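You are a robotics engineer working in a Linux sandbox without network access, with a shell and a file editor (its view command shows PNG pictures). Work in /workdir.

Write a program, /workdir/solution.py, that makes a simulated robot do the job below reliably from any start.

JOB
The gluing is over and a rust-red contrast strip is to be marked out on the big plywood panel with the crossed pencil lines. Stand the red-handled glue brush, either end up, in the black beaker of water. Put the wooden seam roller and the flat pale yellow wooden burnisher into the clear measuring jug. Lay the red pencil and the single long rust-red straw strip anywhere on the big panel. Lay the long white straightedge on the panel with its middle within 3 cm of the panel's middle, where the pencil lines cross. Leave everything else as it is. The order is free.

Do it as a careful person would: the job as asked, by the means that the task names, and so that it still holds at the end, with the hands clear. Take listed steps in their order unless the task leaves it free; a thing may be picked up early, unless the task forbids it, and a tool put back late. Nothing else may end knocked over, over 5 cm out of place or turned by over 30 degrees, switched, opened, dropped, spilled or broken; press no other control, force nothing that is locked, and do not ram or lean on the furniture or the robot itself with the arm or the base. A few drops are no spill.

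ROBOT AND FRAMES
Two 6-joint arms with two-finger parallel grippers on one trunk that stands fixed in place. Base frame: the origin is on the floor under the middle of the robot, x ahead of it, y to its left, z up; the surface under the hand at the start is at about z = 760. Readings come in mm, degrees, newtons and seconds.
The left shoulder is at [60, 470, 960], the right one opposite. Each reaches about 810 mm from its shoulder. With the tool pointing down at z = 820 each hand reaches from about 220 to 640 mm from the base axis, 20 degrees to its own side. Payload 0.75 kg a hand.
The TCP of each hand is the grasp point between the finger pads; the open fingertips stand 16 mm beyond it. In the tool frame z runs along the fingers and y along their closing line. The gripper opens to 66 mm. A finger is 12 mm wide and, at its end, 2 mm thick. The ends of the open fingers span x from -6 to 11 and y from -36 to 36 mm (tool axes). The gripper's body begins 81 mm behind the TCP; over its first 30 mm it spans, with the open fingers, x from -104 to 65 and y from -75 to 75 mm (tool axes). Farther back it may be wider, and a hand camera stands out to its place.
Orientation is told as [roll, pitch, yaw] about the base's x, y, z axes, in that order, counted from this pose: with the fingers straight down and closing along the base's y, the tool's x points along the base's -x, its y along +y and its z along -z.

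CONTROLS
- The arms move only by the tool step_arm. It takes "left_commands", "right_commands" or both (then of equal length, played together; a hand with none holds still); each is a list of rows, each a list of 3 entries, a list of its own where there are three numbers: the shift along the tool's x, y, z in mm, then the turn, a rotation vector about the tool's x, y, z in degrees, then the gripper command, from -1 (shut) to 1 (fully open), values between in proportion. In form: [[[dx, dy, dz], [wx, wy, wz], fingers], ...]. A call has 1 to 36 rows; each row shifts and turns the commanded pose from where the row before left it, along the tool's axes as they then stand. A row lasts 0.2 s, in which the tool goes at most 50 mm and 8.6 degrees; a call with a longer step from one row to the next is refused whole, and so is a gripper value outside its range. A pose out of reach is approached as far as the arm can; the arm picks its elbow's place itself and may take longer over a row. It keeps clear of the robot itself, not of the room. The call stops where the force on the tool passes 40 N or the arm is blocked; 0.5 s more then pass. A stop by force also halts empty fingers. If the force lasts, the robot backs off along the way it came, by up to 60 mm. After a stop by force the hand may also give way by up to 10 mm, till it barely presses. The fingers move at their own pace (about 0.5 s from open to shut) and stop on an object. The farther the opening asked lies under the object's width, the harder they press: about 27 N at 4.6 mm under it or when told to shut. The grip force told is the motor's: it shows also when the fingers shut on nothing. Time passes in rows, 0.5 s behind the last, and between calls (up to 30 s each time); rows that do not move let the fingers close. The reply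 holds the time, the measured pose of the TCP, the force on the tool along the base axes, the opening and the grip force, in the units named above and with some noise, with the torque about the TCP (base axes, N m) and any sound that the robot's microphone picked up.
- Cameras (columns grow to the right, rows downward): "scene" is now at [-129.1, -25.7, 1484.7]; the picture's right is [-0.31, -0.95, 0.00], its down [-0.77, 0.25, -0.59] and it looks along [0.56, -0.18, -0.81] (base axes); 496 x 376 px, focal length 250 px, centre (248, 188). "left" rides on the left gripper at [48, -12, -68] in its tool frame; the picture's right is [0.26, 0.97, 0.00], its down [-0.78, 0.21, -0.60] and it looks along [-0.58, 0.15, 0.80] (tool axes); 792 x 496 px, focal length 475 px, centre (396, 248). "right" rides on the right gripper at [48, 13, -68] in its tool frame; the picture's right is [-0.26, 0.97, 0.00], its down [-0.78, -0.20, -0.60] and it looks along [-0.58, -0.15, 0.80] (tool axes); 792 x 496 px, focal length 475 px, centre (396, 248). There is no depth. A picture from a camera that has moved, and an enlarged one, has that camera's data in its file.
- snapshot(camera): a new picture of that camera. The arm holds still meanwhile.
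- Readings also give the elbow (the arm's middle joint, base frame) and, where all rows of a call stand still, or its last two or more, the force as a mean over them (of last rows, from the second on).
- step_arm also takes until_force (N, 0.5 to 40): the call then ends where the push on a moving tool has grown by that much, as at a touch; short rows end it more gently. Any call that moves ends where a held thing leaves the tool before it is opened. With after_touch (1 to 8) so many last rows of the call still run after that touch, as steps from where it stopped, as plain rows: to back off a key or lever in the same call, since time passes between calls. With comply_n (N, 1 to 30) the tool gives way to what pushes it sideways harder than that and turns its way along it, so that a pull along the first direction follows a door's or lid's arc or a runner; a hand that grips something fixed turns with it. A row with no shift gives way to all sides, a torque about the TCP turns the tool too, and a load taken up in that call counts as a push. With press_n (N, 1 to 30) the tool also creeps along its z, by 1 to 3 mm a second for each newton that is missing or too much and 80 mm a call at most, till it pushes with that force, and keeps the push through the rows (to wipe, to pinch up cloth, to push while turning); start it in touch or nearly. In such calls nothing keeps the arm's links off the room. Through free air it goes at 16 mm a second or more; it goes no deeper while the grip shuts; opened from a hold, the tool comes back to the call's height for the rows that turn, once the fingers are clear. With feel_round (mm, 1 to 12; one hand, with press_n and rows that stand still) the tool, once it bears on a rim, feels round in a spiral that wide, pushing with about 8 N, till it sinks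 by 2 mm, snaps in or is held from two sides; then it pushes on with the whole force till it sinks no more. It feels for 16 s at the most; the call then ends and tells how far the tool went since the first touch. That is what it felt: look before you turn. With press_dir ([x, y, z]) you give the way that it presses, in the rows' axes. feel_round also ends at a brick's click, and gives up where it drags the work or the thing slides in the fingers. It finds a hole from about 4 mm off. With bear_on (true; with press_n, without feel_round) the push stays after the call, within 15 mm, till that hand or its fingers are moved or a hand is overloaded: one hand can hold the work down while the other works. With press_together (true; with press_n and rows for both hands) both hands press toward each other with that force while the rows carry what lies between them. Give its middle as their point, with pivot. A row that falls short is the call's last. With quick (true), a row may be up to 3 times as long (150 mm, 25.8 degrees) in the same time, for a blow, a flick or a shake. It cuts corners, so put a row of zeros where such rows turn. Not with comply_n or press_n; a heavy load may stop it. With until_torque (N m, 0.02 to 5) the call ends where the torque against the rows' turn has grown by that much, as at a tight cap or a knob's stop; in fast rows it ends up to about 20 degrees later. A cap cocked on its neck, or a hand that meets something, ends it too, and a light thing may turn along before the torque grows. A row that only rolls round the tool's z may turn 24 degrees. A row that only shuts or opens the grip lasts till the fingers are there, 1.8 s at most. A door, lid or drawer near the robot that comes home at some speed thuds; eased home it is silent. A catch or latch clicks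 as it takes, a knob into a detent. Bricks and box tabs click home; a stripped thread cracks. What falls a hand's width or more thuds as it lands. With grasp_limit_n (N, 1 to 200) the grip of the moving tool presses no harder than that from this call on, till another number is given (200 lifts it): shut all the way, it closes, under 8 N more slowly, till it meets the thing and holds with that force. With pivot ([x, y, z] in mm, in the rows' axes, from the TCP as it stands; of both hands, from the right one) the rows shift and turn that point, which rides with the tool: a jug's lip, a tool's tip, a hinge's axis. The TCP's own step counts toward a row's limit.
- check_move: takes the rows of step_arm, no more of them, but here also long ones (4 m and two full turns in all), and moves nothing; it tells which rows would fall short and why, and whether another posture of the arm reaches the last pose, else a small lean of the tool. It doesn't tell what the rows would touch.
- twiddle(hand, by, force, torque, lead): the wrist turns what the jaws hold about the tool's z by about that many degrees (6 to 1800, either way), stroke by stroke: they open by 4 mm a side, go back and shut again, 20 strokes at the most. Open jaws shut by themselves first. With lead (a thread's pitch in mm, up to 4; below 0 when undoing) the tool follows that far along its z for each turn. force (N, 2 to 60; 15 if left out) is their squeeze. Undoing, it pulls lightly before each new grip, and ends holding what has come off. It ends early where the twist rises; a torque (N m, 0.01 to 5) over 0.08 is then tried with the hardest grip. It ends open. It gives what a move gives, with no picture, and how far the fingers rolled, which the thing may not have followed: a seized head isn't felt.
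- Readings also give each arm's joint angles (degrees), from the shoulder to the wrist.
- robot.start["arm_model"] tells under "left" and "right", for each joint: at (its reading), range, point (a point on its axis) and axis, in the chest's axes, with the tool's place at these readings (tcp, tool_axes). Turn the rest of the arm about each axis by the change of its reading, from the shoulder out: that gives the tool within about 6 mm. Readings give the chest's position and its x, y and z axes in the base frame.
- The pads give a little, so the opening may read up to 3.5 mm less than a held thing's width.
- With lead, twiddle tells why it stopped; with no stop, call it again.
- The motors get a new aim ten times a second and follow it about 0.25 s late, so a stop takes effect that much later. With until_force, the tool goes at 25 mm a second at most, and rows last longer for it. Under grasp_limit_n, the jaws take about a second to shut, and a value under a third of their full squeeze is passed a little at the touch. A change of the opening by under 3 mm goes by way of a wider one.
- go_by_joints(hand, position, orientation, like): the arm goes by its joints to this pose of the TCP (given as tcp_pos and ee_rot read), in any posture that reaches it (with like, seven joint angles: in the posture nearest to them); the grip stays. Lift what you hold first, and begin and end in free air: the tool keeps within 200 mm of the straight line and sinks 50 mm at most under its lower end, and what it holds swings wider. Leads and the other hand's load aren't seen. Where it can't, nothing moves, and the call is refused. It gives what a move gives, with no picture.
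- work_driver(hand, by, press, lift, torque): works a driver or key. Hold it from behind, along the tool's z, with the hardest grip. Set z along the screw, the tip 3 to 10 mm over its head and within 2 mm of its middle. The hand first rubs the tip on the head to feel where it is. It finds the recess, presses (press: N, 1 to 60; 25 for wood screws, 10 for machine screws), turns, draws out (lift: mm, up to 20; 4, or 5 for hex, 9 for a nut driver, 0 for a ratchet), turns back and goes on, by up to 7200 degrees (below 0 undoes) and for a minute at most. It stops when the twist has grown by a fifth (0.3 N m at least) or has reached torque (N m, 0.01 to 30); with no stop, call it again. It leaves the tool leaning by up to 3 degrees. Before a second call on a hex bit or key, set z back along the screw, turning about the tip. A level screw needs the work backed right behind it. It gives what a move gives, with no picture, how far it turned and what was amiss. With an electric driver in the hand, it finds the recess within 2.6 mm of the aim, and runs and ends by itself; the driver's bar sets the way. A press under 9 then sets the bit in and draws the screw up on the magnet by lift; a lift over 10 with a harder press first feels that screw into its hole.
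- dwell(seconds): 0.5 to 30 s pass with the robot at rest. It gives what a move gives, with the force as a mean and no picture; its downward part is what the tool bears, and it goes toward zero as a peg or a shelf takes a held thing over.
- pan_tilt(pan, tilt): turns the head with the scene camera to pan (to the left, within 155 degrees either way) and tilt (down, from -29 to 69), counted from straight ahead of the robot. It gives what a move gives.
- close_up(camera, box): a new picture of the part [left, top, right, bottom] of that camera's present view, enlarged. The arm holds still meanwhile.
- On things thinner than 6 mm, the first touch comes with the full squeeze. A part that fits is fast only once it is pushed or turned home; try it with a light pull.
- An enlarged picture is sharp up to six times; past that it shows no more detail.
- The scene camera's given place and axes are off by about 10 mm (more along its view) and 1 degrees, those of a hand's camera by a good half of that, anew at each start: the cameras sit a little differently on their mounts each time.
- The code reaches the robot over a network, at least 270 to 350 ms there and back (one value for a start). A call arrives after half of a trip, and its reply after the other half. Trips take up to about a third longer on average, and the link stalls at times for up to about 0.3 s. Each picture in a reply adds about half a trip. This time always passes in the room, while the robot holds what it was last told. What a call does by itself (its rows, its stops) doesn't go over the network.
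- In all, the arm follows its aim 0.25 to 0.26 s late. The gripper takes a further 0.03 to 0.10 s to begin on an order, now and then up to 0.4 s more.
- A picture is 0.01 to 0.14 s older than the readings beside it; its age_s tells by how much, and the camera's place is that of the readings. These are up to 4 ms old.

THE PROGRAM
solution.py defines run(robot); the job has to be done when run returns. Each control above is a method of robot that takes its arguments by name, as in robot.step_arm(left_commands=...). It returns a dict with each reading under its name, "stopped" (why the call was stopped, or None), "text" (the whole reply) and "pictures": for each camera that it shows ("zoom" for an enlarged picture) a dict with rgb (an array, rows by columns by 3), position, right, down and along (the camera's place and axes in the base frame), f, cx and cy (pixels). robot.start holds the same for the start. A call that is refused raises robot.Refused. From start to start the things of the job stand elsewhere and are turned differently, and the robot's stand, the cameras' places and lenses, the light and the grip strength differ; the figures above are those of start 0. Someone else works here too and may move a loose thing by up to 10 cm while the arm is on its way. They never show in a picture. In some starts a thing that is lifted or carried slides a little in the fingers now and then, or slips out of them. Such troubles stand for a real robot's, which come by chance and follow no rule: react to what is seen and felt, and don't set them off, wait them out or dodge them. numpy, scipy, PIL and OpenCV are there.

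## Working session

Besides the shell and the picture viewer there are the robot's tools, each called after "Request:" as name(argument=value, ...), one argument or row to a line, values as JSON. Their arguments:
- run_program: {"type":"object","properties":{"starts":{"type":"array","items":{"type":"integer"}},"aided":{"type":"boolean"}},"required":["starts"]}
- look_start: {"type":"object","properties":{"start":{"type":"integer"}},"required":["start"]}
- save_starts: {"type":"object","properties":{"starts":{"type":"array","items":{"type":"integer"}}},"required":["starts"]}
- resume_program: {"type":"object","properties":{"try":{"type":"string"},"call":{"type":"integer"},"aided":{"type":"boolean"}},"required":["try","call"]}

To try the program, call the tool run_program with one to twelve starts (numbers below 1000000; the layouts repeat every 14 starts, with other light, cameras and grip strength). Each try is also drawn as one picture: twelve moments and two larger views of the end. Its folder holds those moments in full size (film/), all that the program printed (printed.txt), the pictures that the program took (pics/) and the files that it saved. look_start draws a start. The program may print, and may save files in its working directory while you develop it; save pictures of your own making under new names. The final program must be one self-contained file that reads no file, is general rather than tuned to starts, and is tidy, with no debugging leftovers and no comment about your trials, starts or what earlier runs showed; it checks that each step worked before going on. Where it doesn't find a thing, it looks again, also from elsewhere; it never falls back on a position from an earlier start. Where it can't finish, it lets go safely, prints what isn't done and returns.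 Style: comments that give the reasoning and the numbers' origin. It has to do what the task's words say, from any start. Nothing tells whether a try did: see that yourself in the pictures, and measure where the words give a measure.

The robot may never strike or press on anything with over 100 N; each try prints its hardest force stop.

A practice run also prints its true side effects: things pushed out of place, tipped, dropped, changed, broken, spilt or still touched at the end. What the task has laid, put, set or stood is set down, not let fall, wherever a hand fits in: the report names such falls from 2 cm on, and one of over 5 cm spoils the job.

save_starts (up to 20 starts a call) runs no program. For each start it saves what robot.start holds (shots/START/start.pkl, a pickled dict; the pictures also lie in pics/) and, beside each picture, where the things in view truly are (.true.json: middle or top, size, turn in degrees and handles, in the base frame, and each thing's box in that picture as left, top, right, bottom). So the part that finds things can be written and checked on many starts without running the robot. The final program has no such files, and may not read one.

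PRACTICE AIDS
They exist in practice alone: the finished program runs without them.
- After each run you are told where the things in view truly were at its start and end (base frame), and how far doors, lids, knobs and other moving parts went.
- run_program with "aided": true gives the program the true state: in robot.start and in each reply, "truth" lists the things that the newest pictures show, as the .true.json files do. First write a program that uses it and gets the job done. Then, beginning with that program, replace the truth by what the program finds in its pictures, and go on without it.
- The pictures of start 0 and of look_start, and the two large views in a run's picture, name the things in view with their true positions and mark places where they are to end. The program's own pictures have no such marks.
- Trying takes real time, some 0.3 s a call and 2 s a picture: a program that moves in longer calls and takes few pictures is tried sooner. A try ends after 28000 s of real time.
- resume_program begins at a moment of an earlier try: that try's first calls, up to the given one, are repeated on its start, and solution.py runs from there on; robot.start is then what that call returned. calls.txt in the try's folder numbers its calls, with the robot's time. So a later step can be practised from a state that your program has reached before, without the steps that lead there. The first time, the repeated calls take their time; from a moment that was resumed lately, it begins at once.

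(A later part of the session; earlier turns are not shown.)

Request:
run_program(
  starts=[133,135,136,142,143,144,145,146,160,176,190,302],
)

```text
start 133: the program ran to its end; ended at 662 s after 274 calls; force stops 0; side effects: none; picture: runs/035_start133/film.png
truly, at the start (base frame, mm): red glue brush middle [496.0, -388.0, 764.0], turned 162.0 degrees; black mixing beaker middle [350.0, -320.0, 803.0], turned 90.0 degrees; wooden seam roller middle [541.0, -144.0, 782.0], turned 90.0 degrees; measuring jug middle [355.0, 90.0, 832.0], turned 180.0 degrees; boxwood burnisher middle [342.0, -83.0, 769.0], turned 125.0 degrees; pencil middle [400.0, -482.0, 764.0], turned -9.0 degrees; pencilled plywood panel middle [549.0, -151.0, 765.0], turned 135.0 degrees; rust stock straw middle [450.0, -480.0, 760.0], its own corners [[590.0, -478.0, 760.0], [310.0, -474.0, 760.0], [310.0, -483.0, 760.0], [590.0, -487.0, 760.0]], 100% lying open; white straightedge middle [532.0, -11.0, 773.0], turned 90.0 degrees; press hand wheel middle [441.0, 585.0, 1016.0], turned to 0.0 degrees (shut 0.0, open 2088.0); mint nozzle cap middle [350.0, 300.0, 919.0], turned 90.0 degrees; press platen middle [435.0, 585.0, 858.0], slid to 0.0 (shut 0.0, open 58.0); white glue bottle middle [350.0, 300.0, 833.0], turned 90.0 degrees; trimmed straw wedge middle [404.0, -217.0, 769.0], its own corners [[478.0, -207.0, 769.0], [329.0, -222.0, 769.0], [330.0, -231.0, 769.0], [478.0, -208.0, 769.0]], 100% lying open; seam roller wheel middle [475.0, -150.0, 784.0], turned to -2.9 degrees (shut 0.0, open 360.0); white glue dish middle [570.0, 250.0, 774.0], turned 90.0 degrees
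truly, at the end (base frame, mm): red glue brush middle [344.0, -295.0, 842.0], turned -78.0 degrees; black mixing beaker middle [350.0, -320.0, 803.0], turned 90.0 degrees; wooden seam roller middle [364.0, 100.0, 833.0], turned 170.0 degrees; measuring jug middle [355.0, 90.0, 832.0], turned 180.0 degrees; boxwood burnisher middle [383.0, 73.0, 831.0], turned 59.0 degrees; pencil middle [519.0, -113.0, 773.0], turned 7.0 degrees; pencilled plywood panel middle [549.0, -151.0, 765.0], turned 135.0 degrees; rust stock straw middle [524.0, -206.0, 774.0], its own corners [[389.0, -239.0, 772.0], [659.0, -173.0, 778.0], [656.0, -165.0, 775.0], [388.0, -230.0, 769.0]], 100% lying open; white straightedge middle [549.0, -151.0, 773.0], turned 98.0 degrees; press hand wheel middle [441.0, 585.0, 1016.0], turned to 0.0 degrees (shut 0.0, open 2088.0); mint nozzle cap middle [350.0, 300.0, 919.0], turned 90.0 degrees; press platen middle [435.0, 585.0, 858.0], slid to 0.0 (shut 0.0, open 58.0); white glue bottle middle [350.0, 300.0, 833.0], turned 90.0 degrees; small hammer middle [454.0, -605.0, 771.0], turned 28.0 degrees; white glue dish middle [570.0, 250.0, 774.0], turned 90.0 degrees; golden straw coaster middle [675.0, 530.0, 765.0], turned 92.0 degrees
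truly, parts that move: press hand wheel turns from 0 (shut) to 2088 (open) degrees: 0 at the start, 0 to 0 on the way, 0 at the end; press platen slides from 0 (shut) to 58 (open) mm: 0 at the start, 0 to 0 on the way, 0 at the end; seam roller wheel turns from 0 (shut) to 360 (open) degrees: -2.9 at the start, -166.4 to -2.1 on the way, -166.4 at the end
All six things are in their places.

start 135: the program ran to its end; ended at 764 s after 326 calls; force stops 0; side effects: none; picture: runs/035_start135/film.png
truly, at the start (base frame, mm): red glue brush middle [507.0, -243.0, 773.0], turned -3.0 degrees; black mixing beaker middle [350.0, -320.0, 803.0], turned 90.0 degrees; wooden seam roller middle [541.0, -144.0, 782.0], turned 90.0 degrees; measuring jug middle [355.0, 90.0, 832.0], turned 180.0 degrees; boxwood burnisher middle [381.0, -92.0, 769.0], turned -162.0 degrees; pencil middle [451.0, -481.0, 764.0], turned -1.0 degrees; pencilled plywood panel middle [549.0, -151.0, 765.0], turned 135.0 degrees; rust stock straw middle [450.0, -480.0, 760.0], its own corners [[590.0, -479.0, 762.0], [310.0, -472.0, 760.0], [310.0, -481.0, 760.0], [590.0, -488.0, 761.0]], 100% lying open; white straightedge middle [554.0, -12.0, 773.0], turned 90.0 degrees; press hand wheel middle [441.0, 585.0, 1016.0], turned to 0.0 degrees (shut 0.0, open 2088.0); mint nozzle cap middle [350.0, 300.0, 919.0], turned 90.0 degrees; press platen middle [435.0, 585.0, 858.0], slid to 0.0 (shut 0.0, open 58.0); white glue bottle middle [350.0, 300.0, 833.0], turned 90.0 degrees; trimmed straw wedge middle [404.0, -217.0, 769.0], its own corners [[478.0, -207.0, 769.0], [329.0, -222.0, 769.0], [330.0, -231.0, 769.0], [478.0, -208.0, 769.0]], 100% lying open; seam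 roller wheel middle [475.0, -150.0, 784.0], turned to -2.9 degrees (shut 0.0, open 360.0)
truly, at the end (base frame, mm): red glue brush middle [351.0, -295.0, 843.0], turned -94.0 degrees; black mixing beaker middle [350.0, -320.0, 803.0], turned 90.0 degrees; wooden seam roller middle [372.0, 99.0, 832.0], turned 136.0 degrees; measuring jug middle [355.0, 90.0, 832.0], turned -180.0 degrees; boxwood burnisher middle [358.0, 127.0, 838.0], turned -92.0 degrees; pencil middle [535.0, -60.0, 773.0], turned -154.0 degrees; pencilled plywood panel middle [549.0, -151.0, 765.0], turned 135.0 degrees; rust stock straw middle [532.0, -209.0, 776.0], its own corners [[667.0, -175.0, 769.0], [396.0, -234.0, 769.0], [398.0, -242.0, 769.0], [669.0, -184.0, 769.0]], 100% lying open; white straightedge middle [548.0, -149.0, 773.0], turned 99.0 degrees; press hand wheel middle [441.0, 585.0, 1016.0], turned to 0.0 degrees (shut 0.0, open 2088.0); mint nozzle cap middle [350.0, 300.0, 919.0], turned 90.0 degrees; press platen middle [435.0, 585.0, 858.0], slid to 0.0 (shut 0.0, open 58.0); small hammer middle [454.0, -605.0, 771.0], turned 28.0 degrees; white glue bottle middle [350.0, 300.0, 833.0], turned 90.0 degrees
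truly, parts that move: press hand wheel turns from 0 (shut) to 2088 (open) degrees: 0 at the start, 0 to 0 on the way, 0 at the end; press platen slides from 0 (shut) to 58 (open) mm: 0 at the start, 0 to 0 on the way, 0 at the end; seam roller wheel turns from 0 (shut) to 360 (open) degrees: -2.9 at the start, -120.1 to -2.9 on the way, -117.8 at the end
All six things are in their places.

start 136: the program ran to its end; ended at 707 s after 297 calls; force stops 0; side effects: none; picture: runs/035_start136/film.png
truly, at the start (base frame, mm): red glue brush middle [557.0, -322.0, 773.0], turned -10.0 degrees; black mixing beaker middle [400.0, -370.0, 803.0], turned 90.0 degrees; wooden seam roller middle [592.0, -193.0, 782.0], turned 90.0 degrees; measuring jug middle [405.0, 40.0, 832.0], turned 180.0 degrees; boxwood burnisher middle [502.0, -170.0, 774.0], turned 90.0 degrees; pencil middle [507.0, -493.0, 764.0], turned 149.0 degrees; pencilled plywood panel middle [599.0, -201.0, 765.0], turned 135.0 degrees; rust stock straw middle [500.0, -530.0, 761.0], its own corners [[640.0, -529.0, 762.0], [360.0, -522.0, 760.0], [360.0, -531.0, 760.0], [640.0, -538.0, 762.0]], 100% lying open; white straightedge middle [572.0, -70.0, 773.0], turned 90.0 degrees; press hand wheel middle [491.0, 535.0, 1016.0], turned to 0.0 degrees (shut 0.0, open 2088.0); press platen middle [485.0, 535.0, 858.0], slid to 0.0 (shut 0.0, open 58.0); mint nozzle cap middle [400.0, 250.0, 919.0], turned 90.0 degrees; white glue bottle middle [400.0, 250.0, 833.0], turned 90.0 degrees; trimmed straw wedge middle [454.0, -267.0, 769.0], its own corners [[528.0, -257.0, 769.0], [379.0, -272.0, 769.0], [380.0, -281.0, 769.0], [528.0, -258.0, 769.0]], 100% lying open; seam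 roller wheel middle [526.0, -199.0, 784.0], turned to -2.4 degrees (shut 0.0, open 360.0); masking tape roll middle [750.0, -510.0, 886.0], turned 70.0 degrees
truly, at the end (base frame, mm): red glue brush middle [399.0, -345.0, 843.0], turned -87.0 degrees; black mixing beaker middle [400.0, -370.0, 803.0], turned 90.0 degrees; wooden seam roller middle [428.0, 51.0, 836.0], turned 176.0 degrees; measuring jug middle [405.0, 40.0, 832.0], turned 180.0 degrees; boxwood burnisher middle [405.0, 69.0, 836.0], turned 62.0 degrees; pencil middle [545.0, -305.0, 773.0], turned 180.0 degrees; pencilled plywood panel middle [599.0, -201.0, 765.0], turned 135.0 degrees; rust stock straw middle [548.0, -253.0, 772.0], its own corners [[687.0, -255.0, 770.0], [409.0, -256.0, 769.0], [410.0, -264.0, 773.0], [686.0, -264.0, 769.0]], 100% lying open; white straightedge middle [598.0, -197.0, 773.0], turned 91.0 degrees; press hand wheel middle [491.0, 535.0, 1016.0], turned to 0.0 degrees (shut 0.0, open 2088.0); press platen middle [485.0, 535.0, 858.0], slid to 0.0 (shut 0.0, open 58.0); mint nozzle cap middle [400.0, 250.0, 919.0], turned 90.0 degrees; white glue bottle middle [400.0, 250.0, 833.0], turned 90.0 degrees; small hammer middle [504.0, -655.0, 771.0], turned 28.0 degrees; trimmed straw wedge middle [453.0, -267.0, 769.0], its own corners [[528.0, -257.0, 769.0], [379.0, -272.0, 769.0], [380.0, -281.0, 769.0], [528.0, -259.0, 769.0]], 100% lying open
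truly, parts that move: press hand wheel turns from 0 (shut) to 2088 (open) degrees: 0 at the start, 0 to 0 on the way, 0 at the end; press platen slides from 0 (shut) to 58 (open) mm: 0 at the start, 0 to 0 on the way, 0 at the end; seam roller wheel turns from 0 (shut) to 360 (open) degrees: -2.4 at the start, -113.2 to -2.2 on the way, -113.2 at the end
All six things are in their places.

start 142: the program ran to its end; ended at 797 s after 324 calls; force stops 0; side effects: none; picture: runs/035_start142/film.png
truly, at the start (base frame, mm): red glue brush middle [522.0, -297.0, 773.0], turned -1.0 degrees; black mixing beaker middle [400.0, -370.0, 803.0], turned 90.0 degrees; wooden seam roller middle [591.0, -194.0, 782.0], turned 90.0 degrees; measuring jug middle [405.0, 40.0, 832.0], turned 180.0 degrees; boxwood burnisher middle [432.0, -238.0, 774.0], turned 180.0 degrees; pencil middle [498.0, -513.0, 764.0], turned -177.0 degrees; pencilled plywood panel middle [599.0, -201.0, 765.0], turned 135.0 degrees; rust stock straw middle [500.0, -530.0, 760.0], its own corners [[640.0, -529.0, 760.0], [360.0, -522.0, 760.0], [360.0, -531.0, 760.0], [640.0, -538.0, 760.0]], 100% lying open; white straightedge middle [482.0, -147.0, 773.0], turned 90.0 degrees; press hand wheel middle [491.0, 535.0, 1016.0], turned to 0.0 degrees (shut 0.0, open 2088.0); press platen middle [485.0, 535.0, 858.0], slid to 0.0 (shut 0.0, open 58.0); mint nozzle cap middle [400.0, 250.0, 919.0], turned 90.0 degrees; white glue bottle middle [400.0, 250.0, 833.0], turned 90.0 degrees; trimmed straw wedge middle [454.0, -267.0, 769.0], its own corners [[528.0, -257.0, 769.0], [379.0, -272.0, 769.0], [380.0, -281.0, 769.0], [528.0, -258.0, 769.0]], 100% lying open;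 seam roller wheel middle [525.0, -200.0, 784.0], turned to -2.9 degrees (shut 0.0, open 360.0)
truly, at the end (base frame, mm): red glue brush middle [384.0, -350.0, 842.0], turned -51.0 degrees; black mixing beaker middle [400.0, -370.0, 803.0], turned 90.0 degrees; wooden seam roller middle [429.0, 45.0, 833.0], turned 112.0 degrees; measuring jug middle [405.0, 40.0, 832.0], turned -180.0 degrees; boxwood burnisher middle [404.0, 44.0, 830.0], turned 44.0 degrees; pencil middle [557.0, -302.0, 773.0], turned -178.0 degrees; pencilled plywood panel middle [599.0, -201.0, 765.0], turned 135.0 degrees; rust stock straw middle [557.0, -247.0, 773.0], its own corners [[695.0, -228.0, 772.0], [418.0, -256.0, 769.0], [419.0, -265.0, 769.0], [696.0, -236.0, 769.0]], 100% lying open; white straightedge middle [593.0, -200.0, 773.0], turned 91.0 degrees; press hand wheel middle [491.0, 535.0, 1016.0], turned to 0.0 degrees (shut 0.0, open 2088.0); press platen middle [485.0, 535.0, 858.0], slid to 0.0 (shut 0.0, open 58.0); mint nozzle cap middle [400.0, 250.0, 919.0], turned 90.0 degrees; white glue bottle middle [400.0, 250.0, 833.0], turned 90.0 degrees; small hammer middle [504.0, -655.0, 771.0], turned 28.0 degrees; trimmed straw wedge middle [454.0, -267.0, 769.0], its own corners [[528.0, -257.0, 769.0], [379.0, -272.0, 769.0], [380.0, -280.0, 769.0], [528.0, -258.0, 769.0]], 100% lying open
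truly, parts that move: press hand wheel turns from 0 (shut) to 2088 (open) degrees: 0 at the start, 0 to 0 on the way, 0 at the end; press platen slides from 0 (shut) to 58 (open) mm: 0 at the start, 0 to 0 on the way, 0 at the end; seam roller wheel turns from 0 (shut) to 360 (open) degrees: -2.9 at the start, -158.3 to -2.3 on the way, -158.2 at the end
All six things are in their places.

start 143: the program ran to its end; ended at 902 s after 362 calls; force stops 0; side effects: none; picture: runs/035_start143/film.png
truly, at the start (base frame, mm): red glue brush middle [575.0, -327.0, 773.0], turned -5.0 degrees; black mixing beaker middle [400.0, -420.0, 803.0], turned 90.0 degrees; wooden seam roller middle [591.0, -244.0, 782.0], turned 90.0 degrees; measuring jug middle [405.0, -10.0, 832.0], turned 180.0 degrees; boxwood burnisher middle [418.0, -234.0, 772.0], turned -10.0 degrees; pencil middle [582.0, -570.0, 764.0], turned -159.0 degrees; pencilled plywood panel middle [599.0, -251.0, 765.0], turned 135.0 degrees; rust stock straw middle [500.0, -580.0, 761.0], its own corners [[640.0, -579.0, 762.0], [360.0, -572.0, 760.0], [360.0, -581.0, 760.0], [640.0, -588.0, 762.0]], 100% lying open; white straightedge middle [572.0, -120.0, 773.0], turned 90.0 degrees; press hand wheel middle [491.0, 485.0, 1016.0], turned to 0.0 degrees (shut 0.0, open 2088.0); press platen middle [485.0, 485.0, 858.0], slid to 0.0 (shut 0.0, open 58.0); mint nozzle cap middle [400.0, 200.0, 919.0], turned 90.0 degrees; trimmed straw wedge middle [454.0, -317.0, 769.0], its own corners [[528.0, -307.0, 769.0], [379.0, -322.0, 769.0], [380.0, -331.0, 769.0], [528.0, -308.0, 769.0]], 100% lying open; seam roller wheel middle [525.0, -250.0, 784.0], turned to -2.9 degrees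 (shut 0.0, open 360.0); white glue bottle middle [400.0, 200.0, 833.0], turned 90.0 degrees; veneer slip middle [640.0, -460.0, 760.0], turned 145.0 degrees
truly, at the end (base frame, mm): red glue brush middle [411.0, -398.0, 843.0], turned -117.0 degrees; black mixing beaker middle [400.0, -420.0, 803.0], turned 90.0 degrees; wooden seam roller middle [424.0, -1.0, 834.0], turned 171.0 degrees; measuring jug middle [405.0, -10.0, 832.0], turned 180.0 degrees; boxwood burnisher middle [417.0, -18.0, 824.0], turned 147.0 degrees; pencil middle [546.0, -359.0, 773.0], turned 177.0 degrees; pencilled plywood panel middle [599.0, -251.0, 765.0], turned 135.0 degrees; rust stock straw middle [551.0, -300.0, 773.0], its own corners [[689.0, -286.0, 772.0], [412.0, -301.0, 775.0], [412.0, -309.0, 778.0], [690.0, -294.0, 769.0]], 100% lying open; white straightedge middle [597.0, -253.0, 773.0], turned 90.0 degrees; press hand wheel middle [491.0, 485.0, 1016.0], turned to 0.0 degrees (shut 0.0, open 2088.0); press platen middle [485.0, 485.0, 858.0], slid to 0.0 (shut 0.0, open 58.0); mint nozzle cap middle [400.0, 200.0, 919.0], turned 90.0 degrees; white glue bottle middle [400.0, 200.0, 833.0], turned 90.0 degrees; trimmed straw wedge middle [454.0, -317.0, 769.0], its own corners [[528.0, -307.0, 769.0], [379.0, -322.0, 769.0], [380.0, -331.0, 769.0], [528.0, -309.0, 769.0]], 100% lying open; small hammer middle [504.0, -705.0, 771.0], turned 28.0 degrees
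truly, parts that move: press hand wheel turns from 0 (shut) to 2088 (open) degrees: 0 at the start, 0 to 0 on the way, 0 at the end; press platen slides from 0 (shut) to 58 (open) mm: 0 at the start, 0 to 0 on the way, 0 at the end; seam roller wheel turns from 0 (shut) to 360 (open) degrees: -2.9 at the start, -140.3 to -2.9 on the way, -140.3 at the end
Looking again: the seam roller is not where it was seen
Looking again: the seam roller slipped out
Looking again: the seam roller is not where it was seen
Looking again: the fingers did not close on the seam roller
Looking again: the burnisher is not where it was seen
All six things are in their places.

start 144: the program ran to its end; ended at 691 s after 282 calls; force stops 0; side effects: none; picture: runs/035_start144/film.png
truly, at the start (base frame, mm): red glue brush middle [509.0, -267.0, 773.0], turned -78.0 degrees; black mixing beaker middle [350.0, -320.0, 803.0], turned 90.0 degrees; wooden seam roller middle [541.0, -144.0, 782.0], turned 90.0 degrees; measuring jug middle [355.0, 90.0, 832.0], turned -180.0 degrees; boxwood burnisher middle [366.0, -110.0, 764.0], turned -148.0 degrees; pencil middle [495.0, -417.0, 764.0], turned 172.0 degrees; pencilled plywood panel middle [549.0, -151.0, 765.0], turned 135.0 degrees; rust stock straw middle [450.0, -480.0, 760.0], its own corners [[590.0, -478.0, 760.0], [310.0, -472.0, 760.0], [310.0, -481.0, 760.0], [590.0, -487.0, 760.0]], 100% lying open; white straightedge middle [522.0, -20.0, 773.0], turned 90.0 degrees; press hand wheel middle [441.0, 585.0, 1016.0], turned to 0.0 degrees (shut 0.0, open 2088.0); mint nozzle cap middle [350.0, 300.0, 919.0], turned 90.0 degrees; press platen middle [435.0, 585.0, 858.0], slid to 0.0 (shut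 0.0, open 58.0); white glue bottle middle [350.0, 300.0, 833.0], turned 90.0 degrees; trimmed straw wedge middle [404.0, -217.0, 769.0], its own corners [[478.0, -207.0, 769.0], [329.0, -222.0, 769.0], [330.0, -230.0, 769.0], [478.0, -208.0, 769.0]], 100% lying open; seam roller wheel middle [475.0, -150.0, 784.0], turned to -2.9 degrees (shut 0.0, open 360.0)
truly, at the end (base frame, mm): red glue brush middle [339.0, -298.0, 843.0], turned -61.0 degrees; black mixing beaker middle [350.0, -320.0, 803.0], turned 90.0 degrees; wooden seam roller middle [372.0, 99.0, 834.0], turned 173.0 degrees; measuring jug middle [356.0, 90.0, 832.0], turned 180.0 degrees; boxwood burnisher middle [350.0, 120.0, 837.0], turned 61.0 degrees; pencil middle [487.0, -257.0, 773.0], turned 172.0 degrees; pencilled plywood panel middle [550.0, -150.0, 765.0], turned 135.0 degrees; rust stock straw middle [505.0, -196.0, 773.0], its own corners [[645.0, -200.0, 769.0], [366.0, -186.0, 769.0], [366.0, -194.0, 771.0], [644.0, -209.0, 769.0]], 100% lying open; white straightedge middle [549.0, -144.0, 773.0], turned 91.0 degrees; press hand wheel middle [441.0, 585.0, 1016.0], turned to 0.0 degrees (shut 0.0, open 2088.0); mint nozzle cap middle [350.0, 300.0, 919.0], turned 90.0 degrees; press platen middle [435.0, 585.0, 858.0], slid to 0.0 (shut 0.0, open 58.0); small hammer middle [454.0, -605.0, 771.0], turned 28.0 degrees; white glue bottle middle [350.0, 300.0, 833.0], turned 90.0 degrees; trimmed straw wedge middle [404.0, -216.0, 769.0], its own corners [[478.0, -206.0, 769.0], [329.0, -221.0, 769.0], [330.0, -230.0, 769.0], [479.0, -208.0, 769.0]], 100% lying open
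truly, parts that move: press hand wheel turns from 0 (shut) to 2088 (open) degrees: 0 at the start, 0 to 0 on the way, 0 at the end; press platen slides from 0 (shut) to 58 (open) mm: 0 at the start, 0 to 0 on the way, 0 at the end; seam roller wheel turns from 0 (shut) to 360 (open) degrees: -2.9 at the start, -2.9 to 306.6 on the way, 177.9 at the end
Looking again: the seam roller is not where it was seen
Looking again: the glue brush slipped out
Looking again: stopped in row 1 (right hand): the held thing left the tool; the commanded pose is now the measured one
All six things are in their places.

start 145: the program ran to its end; ended at 735 s after 306 calls; force stops 0; side effects: none; picture: runs/035_start145/film.png
truly, at the start (base frame, mm): red glue brush middle [482.0, -300.0, 773.0], turned -6.0 degrees; black mixing beaker middle [350.0, -370.0, 803.0], turned 90.0 degrees; wooden seam roller middle [541.0, -194.0, 782.0], turned 90.0 degrees; measuring jug middle [355.0, 40.0, 832.0], turned 180.0 degrees; boxwood burnisher middle [343.0, -157.0, 764.0], turned -148.0 degrees; pencil middle [504.0, -515.0, 764.0], turned -10.0 degrees; pencilled plywood panel middle [549.0, -201.0, 765.0], turned 135.0 degrees; rust stock straw middle [450.0, -530.0, 761.0], its own corners [[590.0, -529.0, 760.0], [310.0, -522.0, 760.0], [310.0, -531.0, 760.0], [590.0, -538.0, 760.0]], 100% lying open; white straightedge middle [467.0, -62.0, 771.0], turned 90.0 degrees; press hand wheel middle [441.0, 535.0, 1016.0], turned to 0.0 degrees (shut 0.0, open 2088.0); press platen middle [435.0, 535.0, 858.0], slid to 0.0 (shut 0.0, open 58.0); mint nozzle cap middle [350.0, 250.0, 919.0], turned 90.0 degrees; white glue bottle middle [350.0, 250.0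, 833.0], turned 90.0 degrees; trimmed straw wedge middle [404.0, -267.0, 769.0], its own corners [[478.0, -257.0, 769.0], [329.0, -272.0, 769.0], [330.0, -281.0, 769.0], [478.0, -258.0, 769.0]], 100% lying open
truly, at the end (base frame, mm): red glue brush middle [352.0, -345.0, 843.0], turned -93.0 degrees; black mixing beaker middle [350.0, -370.0, 803.0], turned 90.0 degrees; wooden seam roller middle [366.0, 49.0, 833.0], turned -175.0 degrees; measuring jug middle [355.0, 40.0, 832.0], turned 180.0 degrees; boxwood burnisher middle [407.0, 42.0, 836.0], turned 125.0 degrees; pencil middle [503.0, -297.0, 773.0], turned 4.0 degrees; pencilled plywood panel middle [549.0, -201.0, 765.0], turned 135.0 degrees; rust stock straw middle [509.0, -253.0, 772.0], its own corners [[648.0, -262.0, 769.0], [370.0, -236.0, 769.0], [369.0, -245.0, 771.0], [647.0, -271.0, 769.0]], 100% lying open; white straightedge middle [471.0, -35.0, 771.0], turned 93.0 degrees; press hand wheel middle [441.0, 535.0, 1016.0], turned to 0.0 degrees (shut 0.0, open 2088.0); press platen middle [435.0, 535.0, 858.0], slid to 0.0 (shut 0.0, open 58.0); mint nozzle cap middle [350.0, 250.0, 919.0], turned 90.0 degrees; small hammer middle [454.0, -655.0, 771.0], turned 28.0 degrees; white glue bottle middle [350.0, 250.0, 833.0], turned 90.0 degrees; trimmed straw wedge middle [404.0, -267.0, 769.0], its own corners [[478.0, -258.0, 769.0], [329.0, -272.0, 769.0], [330.0, -281.0, 769.0], [478.0, -259.0, 769.0]], 100% lying open; masking tape roll middle [700.0, -510.0, 886.0], turned 70.0 degrees
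truly, parts that move: press hand wheel turns from 0 (shut) to 2088 (open) degrees: 0 at the start, 0 to 0 on the way, 0 at the end; press platen slides from 0 (shut) to 58 (open) mm: 0 at the start, 0 to 0 on the way, 0 at the end; seam roller wheel turns from 0 (shut) to 360 (open) degrees: -2.3 at the start, -134.7 to -1.5 on the way, -134.7 at the end
Looking again: the seam roller slipped out
Looking again: stopped in row 1 (right hand): the held thing left the tool; the commanded pose is now the measured one
Looking again: the straightedge slipped out
Not done: straightedge

start 146: the program ran to its end; ended at 695 s after 289 calls; force stops 0; side effects: none; picture: runs/035_start146/film.png
truly, at the start (base frame, mm): red glue brush middle [461.0, -320.0, 773.0], turned -172.0 degrees; black mixing beaker middle [350.0, -420.0, 803.0], turned 90.0 degrees; wooden seam roller middle [541.0, -244.0, 782.0], turned 90.0 degrees; measuring jug middle [355.0, -10.0, 832.0], turned -180.0 degrees; boxwood burnisher middle [391.0, -223.0, 773.0], turned 139.0 degrees; pencil middle [484.0, -571.0, 764.0], turned 165.0 degrees; pencilled plywood panel middle [549.0, -251.0, 765.0], turned 135.0 degrees; rust stock straw middle [450.0, -580.0, 760.0], its own corners [[590.0, -578.0, 760.0], [310.0, -573.0, 760.0], [310.0, -582.0, 760.0], [590.0, -587.0, 760.0]], 100% lying open; white straightedge middle [559.0, -120.0, 773.0], turned 90.0 degrees; press hand wheel middle [441.0, 485.0, 1016.0], turned to 0.0 degrees (shut 0.0, open 2088.0); press platen middle [435.0, 485.0, 858.0], slid to 0.0 (shut 0.0, open 58.0); mint nozzle cap middle [350.0, 200.0, 919.0], turned 90.0 degrees; trimmed straw wedge middle [404.0, -317.0, 769.0], its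 own corners [[478.0, -307.0, 769.0], [329.0, -322.0, 769.0], [330.0, -330.0, 769.0], [478.0, -308.0, 769.0]], 100% lying open; white glue bottle middle [350.0, 200.0, 833.0], turned 90.0 degrees; seam roller wheel middle [475.0, -250.0, 784.0], turned to -2.9 degrees (shut 0.0, open 360.0)
truly, at the end (base frame, mm): red glue brush middle [342.0, -396.0, 843.0], turned -69.0 degrees; black mixing beaker middle [350.0, -420.0, 803.0], turned 90.0 degrees; wooden seam roller middle [357.0, -3.0, 834.0], turned -165.0 degrees; measuring jug middle [355.0, -10.0, 832.0], turned 180.0 degrees; boxwood burnisher middle [382.0, -17.0, 825.0], turned 69.0 degrees; pencil middle [543.0, -184.0, 773.0], turned -175.0 degrees; pencilled plywood panel middle [549.0, -251.0, 765.0], turned 135.0 degrees; rust stock straw middle [520.0, -311.0, 773.0], its own corners [[655.0, -279.0, 770.0], [382.0, -334.0, 778.0], [384.0, -343.0, 780.0], [657.0, -288.0, 769.0]], 100% lying open; white straightedge middle [550.0, -250.0, 773.0], turned 95.0 degrees; press hand wheel middle [441.0, 485.0, 1016.0], turned to 0.0 degrees (shut 0.0, open 2088.0); press platen middle [435.0, 485.0, 858.0], slid to 0.0 (shut 0.0, open 58.0); mint nozzle cap middle [350.0, 200.0, 919.0], turned 90.0 degrees; small hammer middle [454.0, -705.0, 771.0], turned 28.0 degrees; trimmed straw wedge middle [404.0, -317.0, 769.0], its own corners [[478.0, -307.0, 769.0], [329.0, -322.0, 769.0], [330.0, -330.0, 769.0], [478.0, -308.0, 769.0]], 100% lying open; white glue bottle middle [350.0, 200.0, 833.0], turned 90.0 degrees; masking tape roll middle [700.0, -560.0, 886.0], turned 70.0 degrees
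truly, parts that move: press hand wheel turns from 0 (shut) to 2088 (open) degrees: 0 at the start, 0 to 0 on the way, 0 at the end; press platen slides from 0 (shut) to 58 (open) mm: 0 at the start, 0 to 0 on the way, 0 at the end; seam roller wheel turns from 0 (shut) to 360 (open) degrees: -2.9 at the start, -106.5 to -2.9 on the way, -106.4 at the end
All six things are in their places.

start 160: the program ran to its end; ended at 743 s after 319 calls; force stops 0; side effects: none; picture: runs/035_start160/film.png
truly, at the start (base frame, mm): red glue brush middle [460.0, -320.0, 773.0], turned -172.0 degrees; black mixing beaker middle [350.0, -420.0, 803.0], turned 90.0 degrees; wooden seam roller middle [541.0, -244.0, 782.0], turned 90.0 degrees; measuring jug middle [355.0, -10.0, 832.0], turned 180.0 degrees; boxwood burnisher middle [391.0, -223.0, 773.0], turned 139.0 degrees; pencil middle [484.0, -571.0, 764.0], turned 165.0 degrees; pencilled plywood panel middle [549.0, -251.0, 765.0], turned 135.0 degrees; rust stock straw middle [450.0, -580.0, 760.0], its own corners [[590.0, -578.0, 760.0], [310.0, -573.0, 760.0], [310.0, -582.0, 760.0], [590.0, -587.0, 760.0]], 100% lying open; white straightedge middle [559.0, -120.0, 773.0], turned 90.0 degrees; press hand wheel middle [441.0, 485.0, 1016.0], turned to 0.0 degrees (shut 0.0, open 2088.0); press platen middle [435.0, 485.0, 858.0], slid to 0.0 (shut 0.0, open 58.0); mint nozzle cap middle [350.0, 200.0, 919.0], turned 90.0 degrees; trimmed straw wedge middle [404.0, -317.0, 769.0], its own corners [[478.0, -307.0, 769.0], [329.0, -322.0, 769.0], [330.0, -330.0, 769.0], [478.0, -309.0, 769.0]], 100% lying open; seam roller wheel middle [475.0, -250.0, 784.0], turned to -2.9 degrees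 (shut 0.0, open 360.0); white glue bottle middle [350.0, 200.0, 833.0], turned 90.0 degrees; veneer slip middle [590.0, -460.0, 760.0], turned 145.0 degrees
truly, at the end (base frame, mm): red glue brush middle [356.0, -395.0, 842.0], turned -104.0 degrees; black mixing beaker middle [350.0, -420.0, 803.0], turned 90.0 degrees; wooden seam roller middle [364.0, -2.0, 833.0], turned -175.0 degrees; measuring jug middle [356.0, -10.0, 832.0], turned 180.0 degrees; boxwood burnisher middle [410.0, 3.0, 836.0], turned 146.0 degrees; pencil middle [555.0, -182.0, 773.0], turned -180.0 degrees; pencilled plywood panel middle [550.0, -251.0, 765.0], turned 135.0 degrees; rust stock straw middle [516.0, -314.0, 772.0], its own corners [[378.0, -314.0, 776.0], [655.0, -313.0, 769.0], [655.0, -304.0, 769.0], [379.0, -307.0, 770.0]], 100% lying open; white straightedge middle [553.0, -248.0, 773.0], turned 90.0 degrees; press hand wheel middle [441.0, 485.0, 1016.0], turned to 0.0 degrees (shut 0.0, open 2088.0); press platen middle [435.0, 485.0, 858.0], slid to 0.0 (shut 0.0, open 58.0); mint nozzle cap middle [350.0, 200.0, 919.0], turned 90.0 degrees; trimmed straw wedge middle [404.0, -317.0, 769.0], its own corners [[478.0, -305.0, 769.0], [329.0, -323.0, 769.0], [330.0, -331.0, 769.0], [478.0, -307.0, 769.0]], 100% lying open; small hammer middle [454.0, -705.0, 771.0], turned 28.0 degrees; white glue bottle middle [350.0, 200.0, 833.0], turned 90.0 degrees
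truly, parts that move: press hand wheel turns from 0 (shut) to 2088 (open) degrees: 0 at the start, 0 to 0 on the way, 0 at the end; press platen slides from 0 (shut) to 58 (open) mm: 0 at the start, 0 to 0 on the way, 0 at the end; seam roller wheel turns from 0 (shut) to 360 (open) degrees: -2.9 at the start, -159.7 to -2.9 on the way, -159.7 at the end
All six things are in their places.

start 176: the program ran to its end; ended at 732 s after 307 calls; force stops 0; side effects: none; picture: runs/035_start176/film.png
truly, at the start (base frame, mm): red glue brush middle [452.0, -200.0, 773.0], turned -178.0 degrees; black mixing beaker middle [350.0, -320.0, 803.0], turned 90.0 degrees; wooden seam roller middle [541.0, -144.0, 782.0], turned 90.0 degrees; measuring jug middle [355.0, 90.0, 832.0], turned -180.0 degrees; boxwood burnisher middle [470.0, -103.0, 773.0], turned -3.0 degrees; pencil middle [474.0, -428.0, 764.0], turned 20.0 degrees; pencilled plywood panel middle [549.0, -151.0, 765.0], turned 135.0 degrees; rust stock straw middle [450.0, -480.0, 760.0], its own corners [[590.0, -478.0, 760.0], [310.0, -472.0, 760.0], [310.0, -481.0, 760.0], [590.0, -487.0, 760.0]], 100% lying open; white straightedge middle [529.0, -37.0, 773.0], turned 90.0 degrees; mint nozzle cap middle [350.0, 300.0, 919.0], turned 90.0 degrees; masking tape roll middle [506.0, 90.0, 814.0], turned -70.0 degrees; straw sliver middle [504.0, 89.0, 787.0], its own corners [[523.0, 56.0, 760.0], [482.0, 118.0, 817.0], [485.0, 121.0, 817.0], [527.0, 58.0, 760.0]], 100% lying open; trimmed straw wedge middle [404.0, -217.0, 769.0], its own corners [[478.0, -207.0, 769.0], [329.0, -222.0, 769.0], [330.0, -230.0, 769.0], [478.0, -208.0, 769.0]], 100% lying open; masking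 tape roll middle [506.0, 89.0, 778.0], turned 160.0 degrees; white glue bottle middle [350.0, 300.0, 833.0], turned 90.0 degrees; seam roller wheel middle [475.0, -150.0, 784.0], turned to -2.9 degrees (shut 0.0, open 360.0)
truly, at the end (base frame, mm): red glue brush middle [351.0, -295.0, 843.0], turned -92.0 degrees; black mixing beaker middle [350.0, -320.0, 803.0], turned 90.0 degrees; wooden seam roller middle [368.0, 100.0, 833.0], turned 161.0 degrees; measuring jug middle [355.0, 90.0, 832.0], turned 180.0 degrees; boxwood burnisher middle [408.0, 99.0, 838.0], turned -131.0 degrees; pencil middle [510.0, -261.0, 773.0], turned 9.0 degrees; pencilled plywood panel middle [549.0, -151.0, 765.0], turned 135.0 degrees; rust stock straw middle [500.0, -195.0, 771.0], its own corners [[639.0, -190.0, 773.0], [361.0, -191.0, 769.0], [361.0, -200.0, 770.0], [639.0, -198.0, 769.0]], 100% lying open; white straightedge middle [551.0, -147.0, 773.0], turned 90.0 degrees; mint nozzle cap middle [350.0, 300.0, 919.0], turned 90.0 degrees; small hammer middle [454.0, -605.0, 771.0], turned 28.0 degrees; white glue bottle middle [350.0, 300.0, 833.0], turned 90.0 degrees; trimmed straw wedge middle [404.0, -217.0, 769.0], its own corners [[478.0, -207.0, 769.0], [329.0, -222.0, 769.0], [330.0, -230.0, 769.0], [478.0, -208.0, 769.0]], 100% lying open; masking tape roll middle [700.0, -460.0, 886.0], turned 70.0 degrees
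truly, parts that move: seam roller wheel turns from 0 (shut) to 360 (open) degrees: -2.9 at the start, -333 to -2.9 on the way, -333 at the end; press hand wheel turns from 0 (shut) to 2088 (open) degrees: 0 at the start, 0 to 0 on the way, 0 at the end
Looking again: the seam roller is not where it was seen
All six things are in their places.

start 190: the program ran to its end; ended at 607 s after 257 calls; force stops 0; side effects: none; picture: runs/035_start190/film.png
truly, at the start (base frame, mm): red glue brush middle [452.0, -200.0, 773.0], turned -178.0 degrees; black mixing beaker middle [350.0, -320.0, 803.0], turned 90.0 degrees; wooden seam roller middle [541.0, -144.0, 782.0], turned 90.0 degrees; measuring jug middle [355.0, 90.0, 832.0], turned 180.0 degrees; boxwood burnisher middle [469.0, -103.0, 773.0], turned -3.0 degrees; pencil middle [474.0, -428.0, 764.0], turned 20.0 degrees; pencilled plywood panel middle [549.0, -151.0, 765.0], turned 135.0 degrees; rust stock straw middle [450.0, -480.0, 760.0], its own corners [[590.0, -479.0, 760.0], [310.0, -472.0, 760.0], [310.0, -481.0, 760.0], [590.0, -488.0, 760.0]], 100% lying open; white straightedge middle [529.0, -37.0, 773.0], turned 90.0 degrees; mint nozzle cap middle [350.0, 300.0, 919.0], turned 90.0 degrees; masking tape roll middle [506.0, 90.0, 814.0], turned -70.0 degrees; trimmed straw wedge middle [404.0, -217.0, 769.0], its own corners [[478.0, -207.0, 769.0], [329.0, -222.0, 769.0], [330.0, -231.0, 769.0], [478.0, -208.0, 769.0]], 100% lying open; straw sliver middle [504.0, 89.0, 787.0], its own corners [[524.0, 56.0, 760.0], [482.0, 118.0, 817.0], [485.0, 120.0, 817.0], [527.0, 58.0, 760.0]], 100% lying open; masking tape roll middle [506.0, 89.0, 778.0], turned 160.0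 degrees; white glue bottle middle [350.0, 300.0, 833.0], turned 90.0 degrees; seam roller wheel middle [475.0, -150.0, 784.0], turned to -2.9 degrees (shut 0.0, open 360.0)
truly, at the end (base frame, mm): red glue brush middle [351.0, -295.0, 843.0], turned -91.0 degrees; black mixing beaker middle [350.0, -320.0, 803.0], turned 90.0 degrees; wooden seam roller middle [376.0, 98.0, 833.0], turned 128.0 degrees; measuring jug middle [355.0, 90.0, 832.0], turned 180.0 degrees; boxwood burnisher middle [375.0, 120.0, 836.0], turned -158.0 degrees; pencil middle [513.0, -262.0, 773.0], turned 10.0 degrees; pencilled plywood panel middle [549.0, -151.0, 765.0], turned 135.0 degrees; rust stock straw middle [507.0, -200.0, 773.0], its own corners [[646.0, -188.0, 769.0], [368.0, -208.0, 769.0], [368.0, -216.0, 772.0], [646.0, -196.0, 769.0]], 100% lying open; white straightedge middle [542.0, -150.0, 773.0], turned 90.0 degrees; mint nozzle cap middle [350.0, 300.0, 919.0], turned 90.0 degrees; small hammer middle [454.0, -605.0, 771.0], turned 28.0 degrees; white glue bottle middle [350.0, 300.0, 833.0], turned 90.0 degrees; trimmed straw wedge middle [404.0, -220.0, 769.0], its own corners [[479.0, -214.0, 769.0], [329.0, -220.0, 769.0], [329.0, -229.0, 769.0], [479.0, -215.0, 769.0]], 100% lying open; seam roller wheel middle [349.0, 69.0, 779.0], turned to -79.8 degrees (shut 0.0, open 360.0)
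truly, parts that move: seam roller wheel turns from 0 (shut) to 360 (open) degrees: -2.9 at the start, -79.8 to 5.5 on the way, -79.8 at the end; press hand wheel turns from 0 (shut) to 2088 (open) degrees: 0 at the start, 0 to 0 on the way, 0 at the end
All six things are in their places.

start 302: the program ran to its end; ended at 1149 s after 459 calls; force stops 0; side effects: none; picture: runs/035_start302/film.png
truly, at the start (base frame, mm): red glue brush middle [452.0, -200.0, 773.0], turned -178.0 degrees; black mixing beaker middle [350.0, -320.0, 803.0], turned 90.0 degrees; wooden seam roller middle [541.0, -144.0, 782.0], turned 90.0 degrees; measuring jug middle [355.0, 90.0, 832.0], turned 180.0 degrees; boxwood burnisher middle [469.0, -103.0, 773.0], turned -3.0 degrees; pencil middle [474.0, -428.0, 764.0], turned 20.0 degrees; pencilled plywood panel middle [549.0, -151.0, 765.0], turned 135.0 degrees; rust stock straw middle [450.0, -480.0, 760.0], its own corners [[590.0, -479.0, 760.0], [310.0, -472.0, 760.0], [310.0, -481.0, 760.0], [590.0, -488.0, 760.0]], 100% lying open; white straightedge middle [529.0, -37.0, 773.0], turned 90.0 degrees; mint nozzle cap middle [350.0, 300.0, 919.0], turned 90.0 degrees; masking tape roll middle [506.0, 90.0, 814.0], turned -70.0 degrees; straw sliver middle [504.0, 89.0, 787.0], its own corners [[524.0, 56.0, 760.0], [482.0, 118.0, 817.0], [485.0, 120.0, 817.0], [527.0, 58.0, 760.0]], 100% lying open; masking tape roll middle [506.0, 89.0, 778.0], turned 160.0 degrees; white glue bottle middle [350.0, 300.0, 833.0], turned 90.0 degrees; seam roller wheel middle [475.0, -150.0, 784.0], turned to -2.9 degrees (shut 0.0, open 360.0); trimmed straw wedge middle [404.0, -217.0, 769.0], its own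 corners [[478.0, -207.0, 769.0], [329.0, -222.0, 769.0], [330.0, -231.0, 769.0], [478.0, -208.0, 769.0]], 100% lying open
truly, at the end (base frame, mm): red glue brush middle [342.0, -296.0, 843.0], turned -73.0 degrees; black mixing beaker middle [350.0, -320.0, 803.0], turned 90.0 degrees; wooden seam roller middle [377.0, 97.0, 832.0], turned 115.0 degrees; measuring jug middle [355.0, 90.0, 832.0], turned -180.0 degrees; boxwood burnisher middle [362.0, 127.0, 839.0], turned -55.0 degrees; pencil middle [505.0, -262.0, 773.0], turned 4.0 degrees; pencilled plywood panel middle [550.0, -150.0, 765.0], turned 135.0 degrees; rust stock straw middle [604.0, -81.0, 771.0], its own corners [[740.0, -52.0, 771.0], [471.0, -125.0, 773.0], [469.0, -116.0, 773.0], [738.0, -43.0, 773.0]], 100% lying open; white straightedge middle [550.0, -151.0, 773.0], turned 90.0 degrees; mint nozzle cap middle [350.0, 300.0, 919.0], turned 90.0 degrees; small hammer middle [454.0, -605.0, 771.0], turned 28.0 degrees; white glue bottle middle [350.0, 300.0, 833.0], turned 90.0 degrees; press hand wheel middle [441.0, 585.0, 1016.0], turned to 0.0 degrees (shut 0.0, open 2088.0); seam roller wheel middle [344.0, 75.0, 779.0], turned to -340.9 degrees (shut 0.0, open 360.0); trimmed straw wedge middle [403.0, -211.0, 769.0], its own corners [[476.0, -194.0, 769.0], [329.0, -223.0, 769.0], [331.0, -231.0, 769.0], [477.0, -195.0, 769.0]], 100% lying open
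truly, parts that move: seam roller wheel turns from 0 (shut) to 360 (open) degrees: -2.9 at the start, -340.9 to -2.9 on the way, -340.9 at the end; press hand wheel turns from 0 (shut) to 2088 (open) degrees: 0 at the start, 0 to 0 on the way, 0 at the end
Looking again: the seam roller is not where it was seen
Looking again: the rust straw slipped out
Looking again: the rust straw is not where it was seen
Looking again: the rust straw is not where it was seen
Not done: rust straw
```

View /workdir/runs/035_start145/film.png

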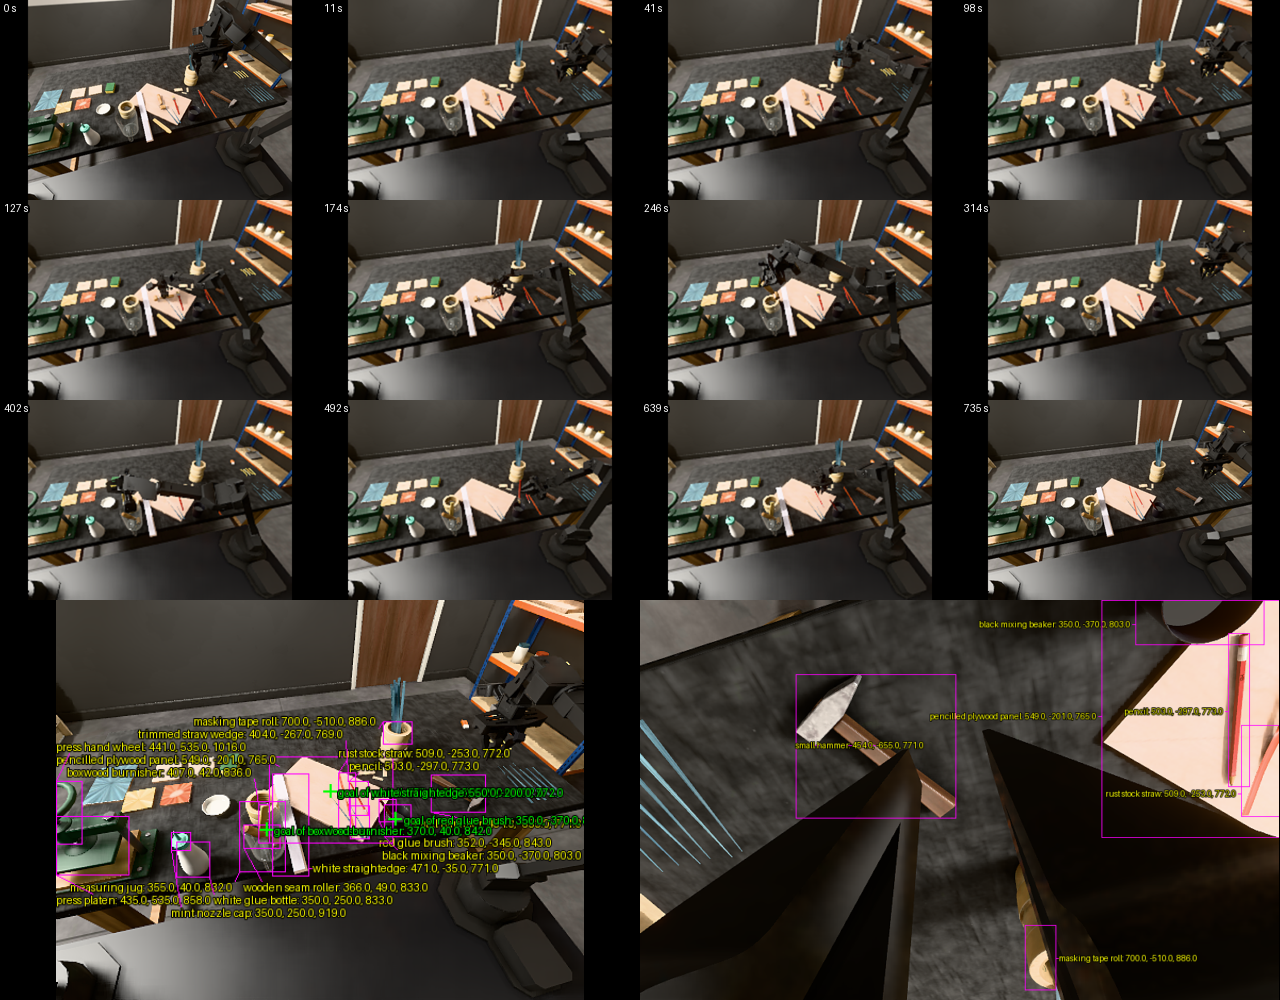

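```bash
cd /workdir; sed -n '195,310p' runs/035_start145/calls.txt | grep -v close_up | cut -c1-170; ls runs/035_start145/pics | grep png | tail -70 | tr '\n' ' '
```

```text
195 465.8 s step_arm
196 467.5 s step_arm
197 467.8 s snapshot
198 469.6 s step_arm
199 471.1 s step_arm
200 472.5 s step_arm
201 473.9 s step_arm
202 475.3 s step_arm
203 476.7 s step_arm
204 478.2 s step_arm
205 479.6 s step_arm
206 481.0 s step_arm
207 482.4 s step_arm
208 484.4 s step_arm
209 484.7 s snapshot
211 492.0 s step_arm
212 493.4 s step_arm
214 494.2 s snapshot
216 497.6 s step_arm
217 499.2 s step_arm
218 501.0 s step_arm
219 502.7 s step_arm
220 503.9 s step_arm
221 506.1 s step_arm
222 509.4 s step_arm
223 514.1 s step_arm
224 515.7 s step_arm
225 516.0 s snapshot
226 518.6 s step_arm
234 543.6 s step_arm
235 550.1 s step_arm
236 551.5 s step_arm
237 551.9 s snapshot
238 553.7 s step_arm
239 555.1 s step_arm
240 556.5 s step_arm
241 557.9 s step_arm
242 559.5 s step_arm
243 560.5 s go_by_joints
244 563.0 s step_arm
245 564.5 s step_arm
246 566.0 s step_arm
247 572.4 s step_arm
254 606.8 s step_arm
255 610.3 s step_arm
256 611.7 s step_arm
257 612.0 s snapshot
258 613.8 s step_arm
259 615.2 s step_arm
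260 616.6 s step_arm
261 618.0 s step_arm
262 619.5 s step_arm
263 620.9 s step_arm
264 622.3 s step_arm
265 623.7 s step_arm
266 625.1 s step_arm
267 627.1 s step_arm
268 630.0 s step_arm
269 631.6 s step_arm
270 633.2 s step_arm
271 634.6 s step_arm
272 636.0 s step_arm
273 637.4 s step_arm
274 639.4 s step_arm
275 643.3 s step_arm
282 677.5 s step_arm
283 680.7 s step_arm
284 682.3 s step_arm
285 682.6 s snapshot
286 684.4 s step_arm
287 685.8 s step_arm
288 687.2 s step_arm
289 688.6 s step_arm
290 691.3 s step_arm
291 693.9 s step_arm
292 700.1 s step_arm
293 701.7 s step_arm
294 703.9 s step_arm
295 705.3 s step_arm
296 706.7 s step_arm
297 708.2 s step_arm
298 710.8 s step_arm
299 714.6 s step_arm
306 734.6 s step_arm
132_right.png 133_zoom.png 144_right.png 147_zoom.png 148_zoom.png 149_zoom.png 150_zoom.png 151_zoom.png 152_zoom.png 153_zoom.png 158_right.png 164_right.png 165_zoom.png 169_right.png 170_zoom.png 177_zoom.png 178_zoom.png 180_zoom.png 181_zoom.png 182_zoom.png 183_zoom.png 188_right.png 194_right.png 195_zoom.png 199_zoom.png 200_right.png 201_zoom.png 213_right.png 215_zoom.png 216_zoom.png 217_zoom.png 218_zoom.png 219_zoom.png 220_zoom.png 221_zoom.png 226_right.png 238_right.png 239_zoom.png 243_zoom.png 244_right.png 245_zoom.png 255_right.png 258_zoom.png 259_zoom.png 260_zoom.png 261_zoom.png 262_zoom.png 263_zoom.png 264_zoom.png 269_right.png 280_zoom.png 281_zoom.png 282_zoom.png 283_zoom.png 284_zoom.png 285_zoom.png 290_right.png 310_zoom.png 311_zoom.png 312_zoom.png 313_zoom.png 314_zoom.png 315_zoom.png 320_right.png 336_zoom.png 337_zoom.png 338_zoom.png 339_zoom.png 340_zoom.png 341_zoom.png 
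```

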